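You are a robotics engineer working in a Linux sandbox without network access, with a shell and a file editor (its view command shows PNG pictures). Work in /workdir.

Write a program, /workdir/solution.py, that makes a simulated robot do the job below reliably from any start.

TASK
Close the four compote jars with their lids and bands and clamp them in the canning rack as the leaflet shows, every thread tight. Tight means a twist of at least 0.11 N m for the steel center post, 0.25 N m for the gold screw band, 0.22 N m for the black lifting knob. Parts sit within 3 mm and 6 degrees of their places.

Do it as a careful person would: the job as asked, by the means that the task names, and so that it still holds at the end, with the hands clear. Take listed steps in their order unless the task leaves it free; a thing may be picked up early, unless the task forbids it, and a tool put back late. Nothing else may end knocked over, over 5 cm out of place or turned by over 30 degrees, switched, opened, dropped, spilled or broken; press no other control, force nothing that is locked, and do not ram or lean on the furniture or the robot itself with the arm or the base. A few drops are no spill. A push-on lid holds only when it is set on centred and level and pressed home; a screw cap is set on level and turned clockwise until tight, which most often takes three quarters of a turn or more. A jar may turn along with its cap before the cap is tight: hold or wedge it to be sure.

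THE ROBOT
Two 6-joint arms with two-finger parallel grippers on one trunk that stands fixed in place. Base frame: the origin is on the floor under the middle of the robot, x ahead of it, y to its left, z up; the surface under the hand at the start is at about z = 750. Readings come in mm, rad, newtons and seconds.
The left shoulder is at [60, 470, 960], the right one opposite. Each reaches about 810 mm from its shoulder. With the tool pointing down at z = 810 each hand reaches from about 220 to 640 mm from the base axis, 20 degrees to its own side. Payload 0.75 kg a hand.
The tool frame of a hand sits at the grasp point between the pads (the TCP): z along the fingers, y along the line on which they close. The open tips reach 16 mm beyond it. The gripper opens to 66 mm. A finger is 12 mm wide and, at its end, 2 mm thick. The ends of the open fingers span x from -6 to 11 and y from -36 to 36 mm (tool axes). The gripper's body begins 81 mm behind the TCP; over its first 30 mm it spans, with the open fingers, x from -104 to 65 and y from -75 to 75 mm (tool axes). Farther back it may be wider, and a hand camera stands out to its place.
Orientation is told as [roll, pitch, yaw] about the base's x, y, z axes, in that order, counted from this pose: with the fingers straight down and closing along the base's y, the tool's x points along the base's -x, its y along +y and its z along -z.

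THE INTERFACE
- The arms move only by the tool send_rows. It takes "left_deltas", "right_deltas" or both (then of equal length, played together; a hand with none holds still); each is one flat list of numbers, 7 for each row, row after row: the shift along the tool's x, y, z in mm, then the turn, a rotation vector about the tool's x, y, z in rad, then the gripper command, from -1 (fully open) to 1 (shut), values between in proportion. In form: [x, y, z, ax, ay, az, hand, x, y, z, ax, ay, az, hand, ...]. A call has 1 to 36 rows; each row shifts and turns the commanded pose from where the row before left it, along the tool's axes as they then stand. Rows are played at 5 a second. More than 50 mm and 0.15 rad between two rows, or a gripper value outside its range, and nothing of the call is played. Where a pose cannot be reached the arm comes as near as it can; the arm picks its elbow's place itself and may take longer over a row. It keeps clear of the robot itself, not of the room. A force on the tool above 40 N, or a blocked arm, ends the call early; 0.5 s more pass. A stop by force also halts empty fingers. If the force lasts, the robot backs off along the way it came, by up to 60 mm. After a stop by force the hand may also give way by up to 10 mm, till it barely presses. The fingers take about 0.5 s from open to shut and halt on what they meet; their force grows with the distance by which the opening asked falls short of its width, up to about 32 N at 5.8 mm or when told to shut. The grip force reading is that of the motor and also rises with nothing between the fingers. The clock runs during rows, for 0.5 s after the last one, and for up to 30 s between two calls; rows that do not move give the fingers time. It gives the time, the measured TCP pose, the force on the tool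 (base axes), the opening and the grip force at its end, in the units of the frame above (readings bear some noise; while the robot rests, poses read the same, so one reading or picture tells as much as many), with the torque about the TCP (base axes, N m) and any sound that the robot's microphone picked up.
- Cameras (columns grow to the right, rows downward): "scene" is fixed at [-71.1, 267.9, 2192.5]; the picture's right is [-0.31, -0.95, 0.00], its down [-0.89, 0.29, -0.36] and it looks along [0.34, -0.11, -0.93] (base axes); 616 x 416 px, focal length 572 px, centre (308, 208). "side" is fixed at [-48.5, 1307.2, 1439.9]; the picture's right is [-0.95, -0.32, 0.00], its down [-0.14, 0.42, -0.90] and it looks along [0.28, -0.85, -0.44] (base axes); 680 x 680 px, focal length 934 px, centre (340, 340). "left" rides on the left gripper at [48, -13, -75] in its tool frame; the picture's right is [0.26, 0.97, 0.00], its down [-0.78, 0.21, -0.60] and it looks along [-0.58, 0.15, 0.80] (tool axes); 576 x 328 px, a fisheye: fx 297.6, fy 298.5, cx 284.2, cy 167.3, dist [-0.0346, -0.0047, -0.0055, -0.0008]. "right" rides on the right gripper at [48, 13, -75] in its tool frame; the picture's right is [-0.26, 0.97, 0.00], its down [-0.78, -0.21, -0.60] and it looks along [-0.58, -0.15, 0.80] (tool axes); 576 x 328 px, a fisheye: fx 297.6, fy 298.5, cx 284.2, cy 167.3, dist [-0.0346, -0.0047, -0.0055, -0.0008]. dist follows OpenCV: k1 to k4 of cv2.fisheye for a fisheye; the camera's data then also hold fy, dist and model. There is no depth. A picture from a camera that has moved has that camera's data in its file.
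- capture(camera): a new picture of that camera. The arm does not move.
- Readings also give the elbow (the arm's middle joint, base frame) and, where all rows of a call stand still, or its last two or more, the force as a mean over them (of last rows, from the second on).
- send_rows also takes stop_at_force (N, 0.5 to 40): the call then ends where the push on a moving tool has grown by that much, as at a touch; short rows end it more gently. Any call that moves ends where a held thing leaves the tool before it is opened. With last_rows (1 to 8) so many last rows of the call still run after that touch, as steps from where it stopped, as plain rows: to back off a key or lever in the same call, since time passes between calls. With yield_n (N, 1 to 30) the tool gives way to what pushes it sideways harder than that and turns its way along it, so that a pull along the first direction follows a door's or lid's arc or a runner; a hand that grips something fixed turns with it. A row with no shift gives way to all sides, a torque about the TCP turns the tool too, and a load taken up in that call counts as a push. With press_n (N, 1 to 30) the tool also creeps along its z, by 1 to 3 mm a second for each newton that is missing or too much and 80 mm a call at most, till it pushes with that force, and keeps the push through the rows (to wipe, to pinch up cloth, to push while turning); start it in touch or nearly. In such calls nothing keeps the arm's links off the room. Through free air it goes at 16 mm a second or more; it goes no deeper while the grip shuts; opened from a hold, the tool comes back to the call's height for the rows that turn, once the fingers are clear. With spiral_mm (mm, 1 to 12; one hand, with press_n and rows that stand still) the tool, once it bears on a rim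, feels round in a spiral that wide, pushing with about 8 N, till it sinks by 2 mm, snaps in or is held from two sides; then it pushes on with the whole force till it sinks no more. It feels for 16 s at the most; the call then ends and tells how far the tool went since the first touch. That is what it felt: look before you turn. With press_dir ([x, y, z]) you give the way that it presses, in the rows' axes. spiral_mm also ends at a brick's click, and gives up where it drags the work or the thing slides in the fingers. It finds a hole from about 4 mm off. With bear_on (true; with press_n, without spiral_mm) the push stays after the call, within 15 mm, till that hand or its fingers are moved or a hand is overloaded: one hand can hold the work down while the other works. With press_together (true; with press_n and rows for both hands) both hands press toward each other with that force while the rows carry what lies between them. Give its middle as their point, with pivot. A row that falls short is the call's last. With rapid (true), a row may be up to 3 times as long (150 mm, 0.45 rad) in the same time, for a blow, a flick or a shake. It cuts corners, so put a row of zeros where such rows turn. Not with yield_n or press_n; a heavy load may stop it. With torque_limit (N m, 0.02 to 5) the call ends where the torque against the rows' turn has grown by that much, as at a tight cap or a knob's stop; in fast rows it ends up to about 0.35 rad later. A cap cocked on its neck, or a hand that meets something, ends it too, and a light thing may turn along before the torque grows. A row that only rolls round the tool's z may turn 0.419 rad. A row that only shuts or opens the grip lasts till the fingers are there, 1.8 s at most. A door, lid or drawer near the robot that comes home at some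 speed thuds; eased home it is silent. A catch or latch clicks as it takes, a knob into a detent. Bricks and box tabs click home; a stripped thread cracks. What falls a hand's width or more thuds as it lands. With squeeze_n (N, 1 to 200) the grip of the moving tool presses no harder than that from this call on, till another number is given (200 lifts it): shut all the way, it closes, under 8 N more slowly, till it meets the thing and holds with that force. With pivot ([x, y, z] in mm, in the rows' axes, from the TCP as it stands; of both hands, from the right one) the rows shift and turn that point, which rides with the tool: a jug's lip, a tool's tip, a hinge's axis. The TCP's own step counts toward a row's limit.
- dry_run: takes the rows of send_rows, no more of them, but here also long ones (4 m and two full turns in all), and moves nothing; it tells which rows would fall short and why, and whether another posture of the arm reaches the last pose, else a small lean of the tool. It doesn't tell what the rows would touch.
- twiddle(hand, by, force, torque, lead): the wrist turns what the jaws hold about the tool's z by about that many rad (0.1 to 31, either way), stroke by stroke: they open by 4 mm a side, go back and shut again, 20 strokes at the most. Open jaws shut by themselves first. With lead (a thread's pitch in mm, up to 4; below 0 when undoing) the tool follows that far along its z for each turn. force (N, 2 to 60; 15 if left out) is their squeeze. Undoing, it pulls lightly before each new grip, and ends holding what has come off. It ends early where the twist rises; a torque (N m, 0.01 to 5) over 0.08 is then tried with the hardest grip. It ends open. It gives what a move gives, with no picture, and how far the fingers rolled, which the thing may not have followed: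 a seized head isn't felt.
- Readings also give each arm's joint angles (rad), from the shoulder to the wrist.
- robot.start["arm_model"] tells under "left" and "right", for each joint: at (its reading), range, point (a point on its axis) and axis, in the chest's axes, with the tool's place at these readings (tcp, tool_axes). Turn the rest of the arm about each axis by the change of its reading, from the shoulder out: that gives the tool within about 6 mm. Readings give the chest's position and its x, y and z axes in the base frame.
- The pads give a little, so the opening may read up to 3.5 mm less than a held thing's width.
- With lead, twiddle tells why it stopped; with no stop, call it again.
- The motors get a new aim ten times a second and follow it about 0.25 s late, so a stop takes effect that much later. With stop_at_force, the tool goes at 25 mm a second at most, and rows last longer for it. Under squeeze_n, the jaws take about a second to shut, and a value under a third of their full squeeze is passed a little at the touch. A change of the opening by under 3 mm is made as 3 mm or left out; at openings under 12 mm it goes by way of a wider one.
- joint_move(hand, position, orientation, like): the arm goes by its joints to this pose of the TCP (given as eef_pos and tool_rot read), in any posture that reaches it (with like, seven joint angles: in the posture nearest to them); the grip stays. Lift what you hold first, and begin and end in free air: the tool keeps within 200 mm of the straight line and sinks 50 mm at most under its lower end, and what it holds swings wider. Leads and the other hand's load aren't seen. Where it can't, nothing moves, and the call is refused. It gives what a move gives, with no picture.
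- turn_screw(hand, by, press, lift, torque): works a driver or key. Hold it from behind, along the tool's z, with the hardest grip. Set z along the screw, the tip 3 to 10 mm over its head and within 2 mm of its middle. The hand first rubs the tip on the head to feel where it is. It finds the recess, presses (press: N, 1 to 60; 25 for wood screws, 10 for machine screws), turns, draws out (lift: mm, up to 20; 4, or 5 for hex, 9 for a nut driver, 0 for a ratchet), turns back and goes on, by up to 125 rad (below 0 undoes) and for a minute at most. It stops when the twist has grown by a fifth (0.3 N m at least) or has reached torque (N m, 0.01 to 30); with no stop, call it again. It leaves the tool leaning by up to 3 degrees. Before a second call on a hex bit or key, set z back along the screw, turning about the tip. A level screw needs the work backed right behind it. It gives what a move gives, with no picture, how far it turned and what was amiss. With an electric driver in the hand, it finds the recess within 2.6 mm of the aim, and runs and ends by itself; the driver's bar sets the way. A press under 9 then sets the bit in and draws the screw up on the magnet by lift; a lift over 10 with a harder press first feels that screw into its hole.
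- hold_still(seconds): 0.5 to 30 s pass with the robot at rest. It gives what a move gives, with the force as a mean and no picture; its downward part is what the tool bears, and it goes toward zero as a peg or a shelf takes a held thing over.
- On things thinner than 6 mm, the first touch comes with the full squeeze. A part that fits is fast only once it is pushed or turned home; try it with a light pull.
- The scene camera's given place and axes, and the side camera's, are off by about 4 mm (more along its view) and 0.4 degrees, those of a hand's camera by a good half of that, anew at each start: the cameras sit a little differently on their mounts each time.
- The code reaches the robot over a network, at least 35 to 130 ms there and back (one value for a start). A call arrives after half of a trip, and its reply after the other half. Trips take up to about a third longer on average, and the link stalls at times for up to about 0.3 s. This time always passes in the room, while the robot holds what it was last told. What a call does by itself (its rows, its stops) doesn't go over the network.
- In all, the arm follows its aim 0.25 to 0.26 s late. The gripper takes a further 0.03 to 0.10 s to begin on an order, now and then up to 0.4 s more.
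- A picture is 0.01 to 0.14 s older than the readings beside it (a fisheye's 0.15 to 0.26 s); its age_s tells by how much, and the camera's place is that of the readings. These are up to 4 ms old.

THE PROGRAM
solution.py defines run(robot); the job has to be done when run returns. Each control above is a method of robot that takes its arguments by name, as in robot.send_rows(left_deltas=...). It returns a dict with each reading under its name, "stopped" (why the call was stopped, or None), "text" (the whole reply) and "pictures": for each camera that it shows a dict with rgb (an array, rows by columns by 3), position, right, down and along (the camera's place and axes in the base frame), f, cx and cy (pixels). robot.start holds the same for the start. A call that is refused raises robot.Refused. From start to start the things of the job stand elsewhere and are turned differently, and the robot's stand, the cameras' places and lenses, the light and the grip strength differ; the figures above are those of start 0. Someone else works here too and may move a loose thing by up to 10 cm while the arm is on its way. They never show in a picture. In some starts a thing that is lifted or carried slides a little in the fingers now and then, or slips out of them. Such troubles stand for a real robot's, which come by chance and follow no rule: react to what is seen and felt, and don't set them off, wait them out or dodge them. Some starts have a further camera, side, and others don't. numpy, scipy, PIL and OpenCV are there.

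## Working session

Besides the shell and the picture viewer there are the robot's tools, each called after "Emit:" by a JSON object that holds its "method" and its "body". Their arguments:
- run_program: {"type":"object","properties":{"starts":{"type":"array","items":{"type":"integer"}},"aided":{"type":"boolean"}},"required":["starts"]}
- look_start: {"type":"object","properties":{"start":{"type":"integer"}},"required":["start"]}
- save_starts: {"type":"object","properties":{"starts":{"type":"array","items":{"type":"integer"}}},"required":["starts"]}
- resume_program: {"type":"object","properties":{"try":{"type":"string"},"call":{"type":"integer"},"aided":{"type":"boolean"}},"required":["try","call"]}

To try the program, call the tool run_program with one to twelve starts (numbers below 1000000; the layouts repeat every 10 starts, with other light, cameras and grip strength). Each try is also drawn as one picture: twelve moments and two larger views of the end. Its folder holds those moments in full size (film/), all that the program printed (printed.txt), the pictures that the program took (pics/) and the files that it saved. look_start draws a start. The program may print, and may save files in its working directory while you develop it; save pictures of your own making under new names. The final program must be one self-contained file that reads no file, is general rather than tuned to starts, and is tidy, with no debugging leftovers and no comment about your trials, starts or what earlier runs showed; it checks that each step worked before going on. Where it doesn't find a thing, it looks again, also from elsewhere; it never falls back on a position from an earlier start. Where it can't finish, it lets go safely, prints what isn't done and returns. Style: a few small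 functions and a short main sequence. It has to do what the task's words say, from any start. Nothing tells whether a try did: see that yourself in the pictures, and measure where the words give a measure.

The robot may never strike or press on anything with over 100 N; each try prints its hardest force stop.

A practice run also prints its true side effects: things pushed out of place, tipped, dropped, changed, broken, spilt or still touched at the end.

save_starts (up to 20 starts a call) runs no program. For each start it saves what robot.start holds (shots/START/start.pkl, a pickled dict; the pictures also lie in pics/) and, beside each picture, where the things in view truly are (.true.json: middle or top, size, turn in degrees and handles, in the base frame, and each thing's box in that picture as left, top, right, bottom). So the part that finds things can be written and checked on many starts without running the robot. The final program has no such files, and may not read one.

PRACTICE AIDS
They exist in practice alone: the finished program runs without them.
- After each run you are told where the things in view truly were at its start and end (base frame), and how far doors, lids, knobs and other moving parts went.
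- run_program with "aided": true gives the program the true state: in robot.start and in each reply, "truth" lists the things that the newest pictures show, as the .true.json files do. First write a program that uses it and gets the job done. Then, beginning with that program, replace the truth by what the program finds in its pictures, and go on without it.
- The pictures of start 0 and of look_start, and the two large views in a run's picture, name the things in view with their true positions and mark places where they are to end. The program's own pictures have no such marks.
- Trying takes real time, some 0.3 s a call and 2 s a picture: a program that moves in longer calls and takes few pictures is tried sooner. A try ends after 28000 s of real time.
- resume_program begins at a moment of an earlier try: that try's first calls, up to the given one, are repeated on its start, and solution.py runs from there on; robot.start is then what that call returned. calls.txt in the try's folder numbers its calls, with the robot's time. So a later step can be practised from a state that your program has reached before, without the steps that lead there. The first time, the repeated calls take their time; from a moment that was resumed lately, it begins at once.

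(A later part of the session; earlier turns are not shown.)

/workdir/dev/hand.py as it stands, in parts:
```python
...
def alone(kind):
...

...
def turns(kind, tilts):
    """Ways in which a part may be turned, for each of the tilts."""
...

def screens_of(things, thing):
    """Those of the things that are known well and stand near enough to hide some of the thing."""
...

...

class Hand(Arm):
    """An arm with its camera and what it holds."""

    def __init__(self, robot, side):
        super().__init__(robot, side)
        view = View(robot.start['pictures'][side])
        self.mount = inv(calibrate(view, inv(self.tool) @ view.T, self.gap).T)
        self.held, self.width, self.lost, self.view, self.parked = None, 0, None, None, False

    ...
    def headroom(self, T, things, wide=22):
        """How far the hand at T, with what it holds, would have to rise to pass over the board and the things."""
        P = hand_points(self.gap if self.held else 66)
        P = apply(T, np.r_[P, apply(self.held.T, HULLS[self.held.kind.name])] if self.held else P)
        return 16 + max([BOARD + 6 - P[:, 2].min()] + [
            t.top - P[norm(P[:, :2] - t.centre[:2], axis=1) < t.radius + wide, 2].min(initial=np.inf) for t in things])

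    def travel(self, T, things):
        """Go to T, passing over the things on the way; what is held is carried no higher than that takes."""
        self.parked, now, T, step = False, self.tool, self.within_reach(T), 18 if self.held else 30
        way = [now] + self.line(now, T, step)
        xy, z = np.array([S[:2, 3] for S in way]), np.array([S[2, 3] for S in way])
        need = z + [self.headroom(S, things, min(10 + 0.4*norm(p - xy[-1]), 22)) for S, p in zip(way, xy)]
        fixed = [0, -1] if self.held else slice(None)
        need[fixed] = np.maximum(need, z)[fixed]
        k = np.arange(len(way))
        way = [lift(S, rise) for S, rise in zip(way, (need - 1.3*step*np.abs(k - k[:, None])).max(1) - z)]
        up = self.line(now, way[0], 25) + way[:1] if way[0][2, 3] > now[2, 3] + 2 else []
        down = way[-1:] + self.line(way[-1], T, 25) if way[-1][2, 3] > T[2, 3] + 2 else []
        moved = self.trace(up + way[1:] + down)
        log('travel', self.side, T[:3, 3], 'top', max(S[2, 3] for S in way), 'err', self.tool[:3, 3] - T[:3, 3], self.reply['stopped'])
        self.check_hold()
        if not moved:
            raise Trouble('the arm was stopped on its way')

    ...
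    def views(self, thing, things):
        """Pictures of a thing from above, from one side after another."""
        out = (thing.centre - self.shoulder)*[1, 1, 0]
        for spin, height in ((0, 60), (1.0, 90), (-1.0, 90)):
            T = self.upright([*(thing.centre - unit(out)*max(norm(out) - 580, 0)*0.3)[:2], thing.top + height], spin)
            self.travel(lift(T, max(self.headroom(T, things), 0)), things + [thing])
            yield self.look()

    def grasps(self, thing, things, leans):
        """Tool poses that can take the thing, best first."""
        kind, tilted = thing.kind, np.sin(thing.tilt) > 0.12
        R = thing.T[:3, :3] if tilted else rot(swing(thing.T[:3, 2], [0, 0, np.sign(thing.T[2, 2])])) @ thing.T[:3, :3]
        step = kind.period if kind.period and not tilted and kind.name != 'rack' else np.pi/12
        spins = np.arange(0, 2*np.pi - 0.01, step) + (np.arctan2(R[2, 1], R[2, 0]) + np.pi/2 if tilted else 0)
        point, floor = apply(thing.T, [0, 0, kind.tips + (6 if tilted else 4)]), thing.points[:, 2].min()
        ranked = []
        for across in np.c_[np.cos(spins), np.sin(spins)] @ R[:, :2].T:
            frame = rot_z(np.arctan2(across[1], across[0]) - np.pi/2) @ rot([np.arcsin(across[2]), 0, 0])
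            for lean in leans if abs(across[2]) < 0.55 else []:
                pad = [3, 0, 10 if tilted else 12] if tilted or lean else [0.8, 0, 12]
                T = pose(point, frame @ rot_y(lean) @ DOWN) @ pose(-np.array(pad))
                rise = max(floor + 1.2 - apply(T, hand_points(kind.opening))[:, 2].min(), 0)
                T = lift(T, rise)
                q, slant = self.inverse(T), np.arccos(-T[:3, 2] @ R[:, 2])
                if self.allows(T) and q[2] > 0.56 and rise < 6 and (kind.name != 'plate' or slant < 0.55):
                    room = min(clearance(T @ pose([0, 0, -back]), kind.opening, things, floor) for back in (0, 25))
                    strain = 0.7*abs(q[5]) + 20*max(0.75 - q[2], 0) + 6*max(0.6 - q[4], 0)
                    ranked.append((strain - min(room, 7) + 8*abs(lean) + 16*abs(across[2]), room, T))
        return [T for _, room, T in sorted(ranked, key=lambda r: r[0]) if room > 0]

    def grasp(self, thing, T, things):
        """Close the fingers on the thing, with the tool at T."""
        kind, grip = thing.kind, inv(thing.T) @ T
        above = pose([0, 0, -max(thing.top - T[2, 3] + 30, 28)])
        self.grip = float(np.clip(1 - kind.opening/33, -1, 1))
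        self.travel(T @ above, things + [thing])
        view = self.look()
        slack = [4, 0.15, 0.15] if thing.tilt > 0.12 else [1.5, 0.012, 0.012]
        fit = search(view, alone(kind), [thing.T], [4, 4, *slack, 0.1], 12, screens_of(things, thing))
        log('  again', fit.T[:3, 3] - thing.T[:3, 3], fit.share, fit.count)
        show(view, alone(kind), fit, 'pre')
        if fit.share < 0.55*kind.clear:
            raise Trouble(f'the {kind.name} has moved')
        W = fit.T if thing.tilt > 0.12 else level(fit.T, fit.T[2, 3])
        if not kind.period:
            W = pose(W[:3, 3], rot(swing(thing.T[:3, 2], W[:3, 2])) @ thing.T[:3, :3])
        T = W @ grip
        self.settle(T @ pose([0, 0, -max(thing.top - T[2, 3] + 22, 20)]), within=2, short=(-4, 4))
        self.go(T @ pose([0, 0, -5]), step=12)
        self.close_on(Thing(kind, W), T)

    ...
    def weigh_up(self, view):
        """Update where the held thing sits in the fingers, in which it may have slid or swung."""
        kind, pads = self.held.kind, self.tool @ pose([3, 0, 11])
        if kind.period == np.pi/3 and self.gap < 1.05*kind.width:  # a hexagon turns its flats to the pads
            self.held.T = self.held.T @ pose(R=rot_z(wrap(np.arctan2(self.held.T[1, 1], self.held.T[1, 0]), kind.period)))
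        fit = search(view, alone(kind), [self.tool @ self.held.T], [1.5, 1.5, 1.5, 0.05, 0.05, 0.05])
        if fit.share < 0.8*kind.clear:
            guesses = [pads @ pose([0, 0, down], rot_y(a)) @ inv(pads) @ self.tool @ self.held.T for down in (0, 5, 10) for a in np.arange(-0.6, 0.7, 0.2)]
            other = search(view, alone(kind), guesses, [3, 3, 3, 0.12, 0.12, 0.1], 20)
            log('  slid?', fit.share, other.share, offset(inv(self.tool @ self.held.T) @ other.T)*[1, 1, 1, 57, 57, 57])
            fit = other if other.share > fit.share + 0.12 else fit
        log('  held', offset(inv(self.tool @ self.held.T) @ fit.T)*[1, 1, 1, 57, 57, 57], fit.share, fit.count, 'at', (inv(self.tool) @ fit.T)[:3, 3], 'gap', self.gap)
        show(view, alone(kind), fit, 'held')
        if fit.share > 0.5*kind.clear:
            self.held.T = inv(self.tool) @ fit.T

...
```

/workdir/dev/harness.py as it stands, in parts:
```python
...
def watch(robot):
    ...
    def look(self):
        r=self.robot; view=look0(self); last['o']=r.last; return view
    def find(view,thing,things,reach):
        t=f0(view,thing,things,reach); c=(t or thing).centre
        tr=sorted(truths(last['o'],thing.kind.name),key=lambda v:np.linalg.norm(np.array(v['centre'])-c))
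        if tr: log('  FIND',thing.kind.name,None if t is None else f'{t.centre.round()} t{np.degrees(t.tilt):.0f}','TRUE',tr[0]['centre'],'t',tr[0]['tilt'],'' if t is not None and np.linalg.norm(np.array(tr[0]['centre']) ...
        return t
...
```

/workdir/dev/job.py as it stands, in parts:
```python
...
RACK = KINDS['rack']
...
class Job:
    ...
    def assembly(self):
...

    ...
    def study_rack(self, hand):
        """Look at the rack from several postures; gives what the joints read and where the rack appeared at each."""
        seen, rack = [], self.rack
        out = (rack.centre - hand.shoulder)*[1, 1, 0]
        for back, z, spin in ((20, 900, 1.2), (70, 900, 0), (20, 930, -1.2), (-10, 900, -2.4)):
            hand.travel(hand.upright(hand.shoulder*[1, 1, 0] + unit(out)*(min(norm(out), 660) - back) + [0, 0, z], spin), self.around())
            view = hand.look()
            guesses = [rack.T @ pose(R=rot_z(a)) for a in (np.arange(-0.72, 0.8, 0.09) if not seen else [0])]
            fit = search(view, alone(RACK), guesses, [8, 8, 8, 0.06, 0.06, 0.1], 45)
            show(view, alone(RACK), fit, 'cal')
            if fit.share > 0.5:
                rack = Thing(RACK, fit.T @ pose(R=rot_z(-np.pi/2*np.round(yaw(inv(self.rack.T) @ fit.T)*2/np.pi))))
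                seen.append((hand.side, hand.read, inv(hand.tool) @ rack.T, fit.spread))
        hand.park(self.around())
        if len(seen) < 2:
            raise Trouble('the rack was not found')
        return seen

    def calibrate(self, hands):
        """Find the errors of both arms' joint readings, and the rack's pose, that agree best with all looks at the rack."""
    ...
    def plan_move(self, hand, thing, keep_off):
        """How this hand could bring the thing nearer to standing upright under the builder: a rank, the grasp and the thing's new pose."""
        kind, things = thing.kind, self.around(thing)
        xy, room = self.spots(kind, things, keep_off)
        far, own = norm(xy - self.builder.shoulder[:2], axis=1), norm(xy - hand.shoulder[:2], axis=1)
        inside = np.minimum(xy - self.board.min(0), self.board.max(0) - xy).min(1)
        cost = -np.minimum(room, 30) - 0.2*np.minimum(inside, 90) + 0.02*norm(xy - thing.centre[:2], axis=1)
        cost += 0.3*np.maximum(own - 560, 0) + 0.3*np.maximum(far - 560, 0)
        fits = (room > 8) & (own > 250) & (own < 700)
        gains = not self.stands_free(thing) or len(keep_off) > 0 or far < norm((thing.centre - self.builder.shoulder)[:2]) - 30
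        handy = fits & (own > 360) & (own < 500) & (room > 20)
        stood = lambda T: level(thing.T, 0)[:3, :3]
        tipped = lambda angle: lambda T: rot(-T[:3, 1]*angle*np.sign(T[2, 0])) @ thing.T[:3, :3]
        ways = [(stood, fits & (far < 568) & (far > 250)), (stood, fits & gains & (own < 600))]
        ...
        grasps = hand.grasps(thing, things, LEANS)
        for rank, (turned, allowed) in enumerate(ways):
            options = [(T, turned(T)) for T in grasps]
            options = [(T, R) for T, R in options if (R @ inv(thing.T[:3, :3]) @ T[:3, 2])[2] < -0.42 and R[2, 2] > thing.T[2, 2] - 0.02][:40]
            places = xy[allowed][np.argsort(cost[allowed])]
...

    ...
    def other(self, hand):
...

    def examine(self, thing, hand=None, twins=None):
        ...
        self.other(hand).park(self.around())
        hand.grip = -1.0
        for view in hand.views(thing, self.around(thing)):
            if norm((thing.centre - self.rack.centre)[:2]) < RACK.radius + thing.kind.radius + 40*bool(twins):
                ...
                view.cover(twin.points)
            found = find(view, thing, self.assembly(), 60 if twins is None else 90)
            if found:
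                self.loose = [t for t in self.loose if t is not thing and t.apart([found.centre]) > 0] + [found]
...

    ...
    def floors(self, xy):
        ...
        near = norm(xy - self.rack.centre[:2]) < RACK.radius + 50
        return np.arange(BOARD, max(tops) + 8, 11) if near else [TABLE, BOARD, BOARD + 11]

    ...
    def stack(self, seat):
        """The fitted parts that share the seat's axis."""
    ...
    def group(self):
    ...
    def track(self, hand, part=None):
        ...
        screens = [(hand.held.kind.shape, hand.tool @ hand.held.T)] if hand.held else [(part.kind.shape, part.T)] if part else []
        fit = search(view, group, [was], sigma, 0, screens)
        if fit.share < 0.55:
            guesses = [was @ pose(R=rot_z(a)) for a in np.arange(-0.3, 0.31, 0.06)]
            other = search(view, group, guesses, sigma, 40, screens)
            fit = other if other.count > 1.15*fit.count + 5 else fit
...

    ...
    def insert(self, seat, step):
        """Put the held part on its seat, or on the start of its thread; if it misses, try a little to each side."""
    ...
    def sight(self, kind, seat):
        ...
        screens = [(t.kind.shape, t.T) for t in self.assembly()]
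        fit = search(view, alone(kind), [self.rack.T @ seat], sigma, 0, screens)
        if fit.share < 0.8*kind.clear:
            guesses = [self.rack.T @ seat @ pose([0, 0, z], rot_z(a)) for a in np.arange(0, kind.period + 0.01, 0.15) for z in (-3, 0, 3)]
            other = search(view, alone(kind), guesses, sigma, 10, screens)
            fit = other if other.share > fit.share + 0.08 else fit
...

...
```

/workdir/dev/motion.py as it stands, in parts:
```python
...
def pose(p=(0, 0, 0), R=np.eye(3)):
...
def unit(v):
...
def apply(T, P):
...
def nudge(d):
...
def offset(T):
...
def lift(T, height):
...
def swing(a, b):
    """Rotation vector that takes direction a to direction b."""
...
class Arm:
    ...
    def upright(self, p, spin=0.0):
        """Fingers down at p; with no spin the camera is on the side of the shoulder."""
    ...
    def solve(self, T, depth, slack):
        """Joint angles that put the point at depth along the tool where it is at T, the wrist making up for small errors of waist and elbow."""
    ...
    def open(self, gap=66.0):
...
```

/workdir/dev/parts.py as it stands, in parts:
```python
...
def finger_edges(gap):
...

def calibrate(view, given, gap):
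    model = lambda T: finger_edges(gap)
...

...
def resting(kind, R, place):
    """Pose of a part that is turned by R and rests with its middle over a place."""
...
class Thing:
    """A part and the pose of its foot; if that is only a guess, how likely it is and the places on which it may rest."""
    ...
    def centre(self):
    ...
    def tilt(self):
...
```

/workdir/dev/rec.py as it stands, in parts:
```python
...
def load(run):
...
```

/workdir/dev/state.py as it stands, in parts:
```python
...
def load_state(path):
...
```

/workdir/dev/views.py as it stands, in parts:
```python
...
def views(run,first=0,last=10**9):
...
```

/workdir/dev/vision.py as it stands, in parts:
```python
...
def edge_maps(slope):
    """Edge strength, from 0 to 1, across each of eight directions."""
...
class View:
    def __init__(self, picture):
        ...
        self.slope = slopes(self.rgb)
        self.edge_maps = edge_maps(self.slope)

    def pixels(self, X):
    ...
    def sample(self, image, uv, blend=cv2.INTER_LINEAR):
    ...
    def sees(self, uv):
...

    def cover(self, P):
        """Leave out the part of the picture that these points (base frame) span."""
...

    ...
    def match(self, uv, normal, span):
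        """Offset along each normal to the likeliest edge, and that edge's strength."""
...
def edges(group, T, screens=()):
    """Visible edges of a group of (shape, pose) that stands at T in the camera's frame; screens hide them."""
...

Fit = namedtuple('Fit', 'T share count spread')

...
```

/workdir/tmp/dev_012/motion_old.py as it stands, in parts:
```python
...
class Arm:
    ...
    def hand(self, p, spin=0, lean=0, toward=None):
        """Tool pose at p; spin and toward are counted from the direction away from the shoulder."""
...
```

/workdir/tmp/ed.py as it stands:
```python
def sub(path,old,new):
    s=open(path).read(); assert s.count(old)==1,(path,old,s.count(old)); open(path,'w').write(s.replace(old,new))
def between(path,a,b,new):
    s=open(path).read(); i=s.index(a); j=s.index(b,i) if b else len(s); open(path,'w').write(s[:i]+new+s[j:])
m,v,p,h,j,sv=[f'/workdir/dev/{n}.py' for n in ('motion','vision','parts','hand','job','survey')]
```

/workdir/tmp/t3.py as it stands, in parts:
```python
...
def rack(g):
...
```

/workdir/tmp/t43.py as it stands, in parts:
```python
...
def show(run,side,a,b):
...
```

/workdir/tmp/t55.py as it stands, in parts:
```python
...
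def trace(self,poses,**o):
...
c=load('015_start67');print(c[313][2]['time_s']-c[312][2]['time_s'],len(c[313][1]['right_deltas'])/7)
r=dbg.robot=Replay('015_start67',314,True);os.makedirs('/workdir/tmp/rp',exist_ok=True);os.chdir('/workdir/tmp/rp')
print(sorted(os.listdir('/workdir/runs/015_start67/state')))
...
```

```bash
cd /workdir; cp -r dev tmp/dev_015; cat > tmp/e7.py <<'E'
import sys; sys.path.insert(0,'/workdir/tmp')
from ed import *
sub(v,'''        self.edge_maps = edge_maps(self.slope)
''','''        self.widened = {}
''')
sub(v,'''    def cover(self, P):''','''    def edges_within(self, slack):
        """For each direction, how much it speaks for an edge that one lies within slack pixels; with a margin of 200 pixels."""
        if slack not in self.widened:
            box = np.ones((2*slack + 1,)*2, np.uint8)
            self.widened[slack] = [np.pad((cv2.dilate(m*self.free, box) - 0.16 - 0.035*slack)*self.free, 200) for m in edge_maps(self.slope)]
        return self.widened[slack]

    def cover(self, P):''')
between(v,"Fit = namedtuple(",None,'''Fit = namedtuple('Fit', 'T share count total spread')

def refine(views, model, W, sigma, spans=(6, 5, 4, 3, 3, 2, 2, 1.5)):
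    """Move pose W till the edges of model(view, W) lie on those of the pictures, which may be shifted a little against each other."""
    prior, shifts = W, np.zeros((len(views), 2))
    stiff = 1/np.r_[sigma, [2 if len(views) > 1 else 1e-3]*shifts.size]**2
    for span in spans:
        rows = []
        for view, shift, slot in zip(views, shifts, np.eye(len(views))):
            T, (P, D) = inv(view.T) @ W, model(view, W)
            uv, normal = view.trace(apply(T, P), D @ T[:3, :3].T)
            keep = view.sees(uv + shift)
            P, uv, normal = P[keep], uv[keep], normal[keep]
            G = np.stack([((view.pixels(apply(T, P) + 0.01*axis) - uv)*normal).sum(1)*100 for axis in T[:3, :3].T], 1)
            rows.append((np.c_[G, np.cross(P, G), np.kron(slot, normal)], *view.match(uv + shift, normal, span)))
        J, miss, worth = map(np.concatenate, zip(*rows))
        if len(J) < 8:
            return Fit(W, 0.0, 0, 0, np.asarray(sigma, float))
        step = np.zeros(len(stiff))
        for _ in range(4):
            left = miss - J @ step
            weight = worth/(1 + (left/(0.3*span))**2)**2*2
            H = J.T @ (J*weight[:, None]) + np.diag(stiff)
            step = np.linalg.solve(H, J.T @ (weight*miss) - stiff*np.r_[offset(inv(prior) @ W), shifts.ravel()])
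        W, shifts = W @ nudge(step[:6]), shifts + step[6:].reshape(-1, 2)
    good = (np.abs(left) < 0.7) & (worth > 0.2)
    return Fit(W, good.mean(), int(good.sum()), len(good), np.sqrt(np.diag(inv(H)))[:6])

def slide(views, model, W, reach, slack):
    """Shift pose W level, by up to reach, to where the model's edges lie within slack pixels of most edges; gives a score and the pose."""
    line = np.linspace(-reach, reach, 2*int(min(reach/(0.3 + 0.3*slack), 45)) + 1)
    shifts = np.stack(np.meshgrid(line, line, [0.0]), -1).reshape(-1, 3)
    score, stride = np.zeros(len(shifts)), 1 + slack//2
    for view in views:
        T, (P, D) = inv(view.T) @ W, model(view, W)
        uv, normal = view.trace(apply(T, P), D @ T[:3, :3].T)
        keep = ((uv > -80) & (uv < view.size + 80)).all(1)
        if keep.any():
            middle = apply(T, P[keep].mean(0))
            moves = view.pixels(middle + shifts @ view.T[:3, :3]) - view.pixels(middle)
            n, maps = min(int(np.abs(moves).max()) + 2, 118), view.edges_within(slack)
            bins = np.round(np.arctan2(normal[keep, 1], normal[keep, 0])*8/np.pi).astype(int) % 8
            total = sum(maps[b][v - n:v + n + 1:stride, u - n:u + n + 1:stride] for (u, v), b in zip(np.round(uv[keep] + 200).astype(int), bins))
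            score += view.sample(total, (moves + n)/stride)
    return score.max(), pose(shifts[score.argmax()]) @ W

def search(views, group, guesses, sigma, reach=0, screens=(), par=0.45):
    """Fit a group to the pictures from guesses at its pose, trying places within reach of each and, if it may be turned far, poses in between."""
    model = lambda view, W: edges(group, inv(view.T) @ W, [(shape, inv(view.T) @ S) for shape, S in screens])
    best = lambda starts, n: [W for _, W in sorted(starts, key=lambda start: -start[0])[:n]]
    if reach and max(sigma[3:5]) > 0.05:
        middle, dice = pose(HULL_MIDDLE(group)), np.random.default_rng(0)
        starts = [slide(views, model, W, reach, 3) for W in guesses]
        for n, scale, slack in ((20, 0.5, 3), (14, 0.3, 2), (10, 0.15, 1)):
            starts = [max((slide(views, model, W @ middle @ nudge(dice.normal(0, sigma)*scale*(k > 0)) @ inv(middle), 6, slack) for k in range(9)),
                          key=lambda start: start[0]) for W in best(starts, n)]
        guesses = best(starts, 6)
    elif reach:
        guesses = best([slide(views, model, W, reach, len(views) > 1) for W in guesses], 4)
    return max((refine(views, model, W, sigma) for W in guesses), key=lambda fit: fit.count - par*fit.total)
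''')
sub(v,"HULL_MIDDLE(group)","[0, 0, np.mean(group[0][0][0].profile, 0)[1]]")
sub(v,"reach, len(views) > 1)","reach, int(len(views) > 1))")
between(p,"def calibrate(view","TABLE, BOARD",'''def camera_mount(view, given, gap):
    """The hand camera's pose on the tool, corrected by where it sees the fingers."""
    model, view.T = lambda view, T: finger_edges(gap), np.eye(4)
    T = max((slide([view], model, pose([0, 0, dz]) @ inv(given), 6, 0) for dz in range(-4, 5, 2)), key=lambda start: start[0])[1]
    return inv(refine([view], model, T, [2.2]*3 + [0.004]*3, (6, 4, 3, 2, 1.5)).T)

''')
sub(h,"self.mount = inv(calibrate(view, inv(self.tool) @ view.T, self.gap).T)","self.mount = camera_mount(view, inv(self.tool) @ view.T, self.gap)")
between(h,"def find(view","class Hand(",'''def find(views, thing, things, reach):
    """Where the thing lies near where it is thought to be; None if the pictures leave a doubt. It takes two to tell a tilt."""
    kind, screens, flips = thing.kind, screens_of(things, thing), thing.kind.name in ('lid', 'band', 'knob')
    tries = [([0], 0.012)] + [([np.pi], 0.012)]*flips
    if len(views) > 1:
        tries.append(([0.15, 0.3, 0.5, 0.75] if kind.name == 'plate' else [0.3, 0.6, 0.9, 1.25, 1.57] + [2.1, 2.5, 2.85]*flips, 0.25))
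    fits = [search(views, alone(kind), [resting(kind, R, place) for R in turns(kind, tilts) for place in thing.places],
                   [6, 6, 4, slack, slack, 0.2], reach, screens, 0.72*kind.clear) for tilts, slack in tries]
    merits = [(fit.count - 0.72*kind.clear*fit.total)/len(views) for fit in fits]
    best = fits[np.argmax(np.add(merits, [3, 0, 0][:len(fits)]))]
    log('  find', kind.name, len(views), *[f'{fit.T[:3, 3].round()} t{np.degrees(np.arccos(fit.T[2, 2].clip(-1, 1))):.0f} {fit.share:.2f} {m:.0f};' for fit, m in zip(fits, merits)])
    show(views[-1], alone(kind), best, kind.name, screens)
    sure = len(views) > 1 or best is fits[0] and best.share > 0.92*kind.clear
    return Thing(kind, best.T) if sure and max(merits) > 5 else None

''')
between(h,"        return 16 + max(","    def travel(",'''        return 27 + max([BOARD - P[:, 2].min()] + [
            t.top - P[norm(P[:, :2] - t.centre[:2], axis=1) < t.radius + wide, 2].min(initial=np.inf) for t in things])

''')
between(h,"        for spin, height in ((0, 60)","    def grasps(",'''        for spin, aside in ((0, 0), (1.6, 18), (-1.6, 18)):
            T = self.upright([*(thing.centre - unit(out)*max(norm(out) - 580, 0)*0.3)[:2], thing.top + 60], spin) @ pose([aside, 0, 0])
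            self.travel(lift(T, max(self.headroom(T, things), 0)), things + [thing])
            yield self.look()

''')
sub(h,'''        slack = [4, 0.15, 0.15] if thing.tilt > 0.12 else [1.5, 0.012, 0.012]
        fit = search(view, alone(kind), [thing.T], [4, 4, *slack, 0.1], 12, screens_of(things, thing))''','''        slack = [3, 0.04, 0.04] if thing.tilt > 0.12 else [1.5, 0.012, 0.012]
        fit = search([view], alone(kind), [thing.T], [4, 4, *slack, 0.1], 6, screens_of(things, thing))''')
sub(h,"fit = search(view, alone(kind), [self.tool @ self.held.T]","fit = search([view], alone(kind), [self.tool @ self.held.T]")
sub(h,"other = search(view, alone(kind), guesses, [3, 3, 3, 0.12, 0.12, 0.1], 20)","other = search([view], alone(kind), guesses, [3, 3, 3, 0.12, 0.12, 0.1], 7)")
sub(j,"fit = search(view, alone(RACK), guesses, [8, 8, 8, 0.06, 0.06, 0.1], 45)","fit = search([view], alone(RACK), guesses, [8, 8, 12, 0.08, 0.08, 0.1], 45)")
sub(j,"fit = search(view, group, [was], sigma, 0, screens)","fit = search([view], group, [was], sigma, 0, screens)")
sub(j,"other = search(view, group, guesses, sigma, 40, screens)","other = search([view], group, guesses, sigma, 25, screens)")
sub(j,"fit = search(view, alone(kind), [self.rack.T @ seat], sigma, 0, screens)","fit = search([view], alone(kind), [self.rack.T @ seat], sigma, 0, screens)")
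sub(j,"other = search(view, alone(kind), guesses, sigma, 10, screens)","other = search([view], alone(kind), guesses, sigma, 4, screens)")
sub(j,'''        hand.grip = -1.0
        for view in hand.views(''','''        hand.grip, views = -1.0, []
        for view in hand.views(''')
sub(j,"            found = find(view, thing, self.assembly(), 60 if twins is None else 90)\n","            views.append(view)\n            found = find(views, thing, self.assembly(), 30 if twins is None else 45)\n")
sub(j,"and R[2, 2] > thing.T[2, 2] - 0.02][:40]","and R[2, 2] > thing.T[2, 2] - 0.02 and (rank < 2 or abs(T[2, 0]) > 0.1)][:40]")
sub(h,"np.arccos(-T[:3, 2] @ R[:, 2])","norm(swing(-T[:3, 2], R[:, 2]))")
E
python3 tmp/e7.py; cat > tmp/t56.py <<'E'
import sys; sys.path.insert(0,'/workdir/dev')
from views import *
# regression of the camera mount and of the rack looks
for run in sorted(glob.glob('/workdir/runs/013_*'))+sorted(glob.glob('/workdir/runs/015_*')):
    r=os.path.basename(run);f=open(run+'/calls.pkl','rb');st=pickle.load(f)[2]
    class R: start=st
    old=state.load_state(sorted(glob.glob(run+'/state/*.pkl'))[0])
    print(r,[offset(inv(o.mount)@Hand(R,o.side).mount).round(3)*[1,1,1,57,57,57] for o in old.hands])
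E
python3 tmp/t56.py
```

```text
013_start40 [array([-0.  , -0.01,  0.01, -0.  ,  0.  , -0.  ]), array([-0.  ,  0.02, -0.03,  0.  ,  0.  , -0.  ])]
013_start41 [array([ 0.  ,  0.01, -0.  ,  0.  ,  0.  ,  0.  ]), array([-0.01,  0.02, -0.02,  0.  ,  0.  , -0.  ])]
013_start42 [array([ 0.  ,  0.01, -0.01,  0.  , -0.  , -0.  ]), array([ 0.  , -0.01,  0.01, -0.  , -0.  ,  0.  ])]
013_start43 [array([-0.  , -0.02,  0.02, -0.  ,  0.  ,  0.  ]), array([-0.01,  0.01, -0.01,  0.  ,  0.  , -0.  ])]
013_start44 [array([ 0.01,  0.02, -0.02,  0.  , -0.  ,  0.  ]), array([ 0.  ,  0.01, -0.01,  0.  , -0.  ,  0.  ])]
013_start45 [array([ 0.01,  0.02, -0.03,  0.  , -0.  , -0.  ]), array([ 0.  , -0.01,  0.01, -0.  , -0.  , -0.  ])]
013_start46 [array([ 0.  ,  0.03, -0.03,  0.  , -0.  ,  0.  ]), array([ 0.  ,  0.01, -0.01,  0.  , -0.  ,  0.  ])]
013_start47 [array([ 0.  , -0.01,  0.02, -0.  ,  0.  ,  0.  ]), array([ 0.01, -0.  , -0.  , -0.  , -0.  ,  0.  ])]
013_start48 [array([-0.01, -0.03,  0.03, -0.  ,  0.  , -0.  ]), array([-0.01,  0.01, -0.01,  0.  ,  0.  ,  0.  ])]
013_start49 [array([-0.  ,  0.04, -0.04,  0.  , -0.  , -0.  ]), array([ 0.01, -0.01,  0.01, -0.  , -0.  , -0.  ])]
015_start60 [array([-0.  , -0.02,  0.02, -0.  ,  0.  ,  0.  ]), array([ 0., -0.,  0., -0., -0., -0.])]
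015_start63 [array([-0.  , -0.01,  0.01, -0.  ,  0.  , -0.  ]), array([-0., -0.,  0.,  0.,  0., -0.])]
015_start67 [array([-0.  , -0.01,  0.  , -0.  ,  0.  , -0.  ]), array([-0.01,  0.03, -0.03,  0.  ,  0.  ,  0.  ])]
015_start68 [array([ 0.01,  0.01, -0.01,  0.  , -0.  ,  0.  ]), array([-0.  ,  0.02, -0.03,  0.  , -0.  , -0.  ])]
```

```bash
cd /workdir; wc -l dev/*.py; cat solution.py
```

```text
    17 dev/dbg.py
     8 dev/ev.py
     5 dev/fm.py
   214 dev/hand.py
    26 dev/harness.py
   518 dev/job.py
    32 dev/kin.py
    19 dev/mont.py
   263 dev/motion.py
   132 dev/motion_old.py
    25 dev/off.py
   100 dev/parts.py
    26 dev/rec.py
    23 dev/replay.py
    24 dev/state.py
    91 dev/survey.py
    10 dev/tr.py
    20 dev/views.py
    63 dev/vis.py
   233 dev/vision.py
    90 dev/xlib.py
  1939 total
import sys; sys.path.insert(0,'/workdir/dev')
from job import *; from rec import *; import dbg, traceback, state, harness, builtins
def run(robot):
    robot=dbg.robot=Rec(robot)
    import job as J; J.print=lambda *a: log('  print',*a)
    try: main(robot)
    except Exception: log(traceback.format_exc()); print(traceback.format_exc()[-200:])
def main(robot):
    harness.watch(robot);d=harness.Dropper(robot,np.random.default_rng(int(robot.start['pictures']['scene']['rgb'].sum())))
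    job=Job(robot);job.attempt(job.prepare);state.save(job,robot,'prepared')
    job.attempt(job.bring_rack)
    for name in list(STEPS)[:3]:
        for k in range(KINDS[name].count):
            state.save(job,robot,name);d.arm(name)
            try: job.attempt(job.fit,name)
            except Trouble as t: log('GAVE UP',t);print('gave up',name);job.lost=job.seat=None
    for h in job.hands: h.park(job.around())
    log('=== done')
```

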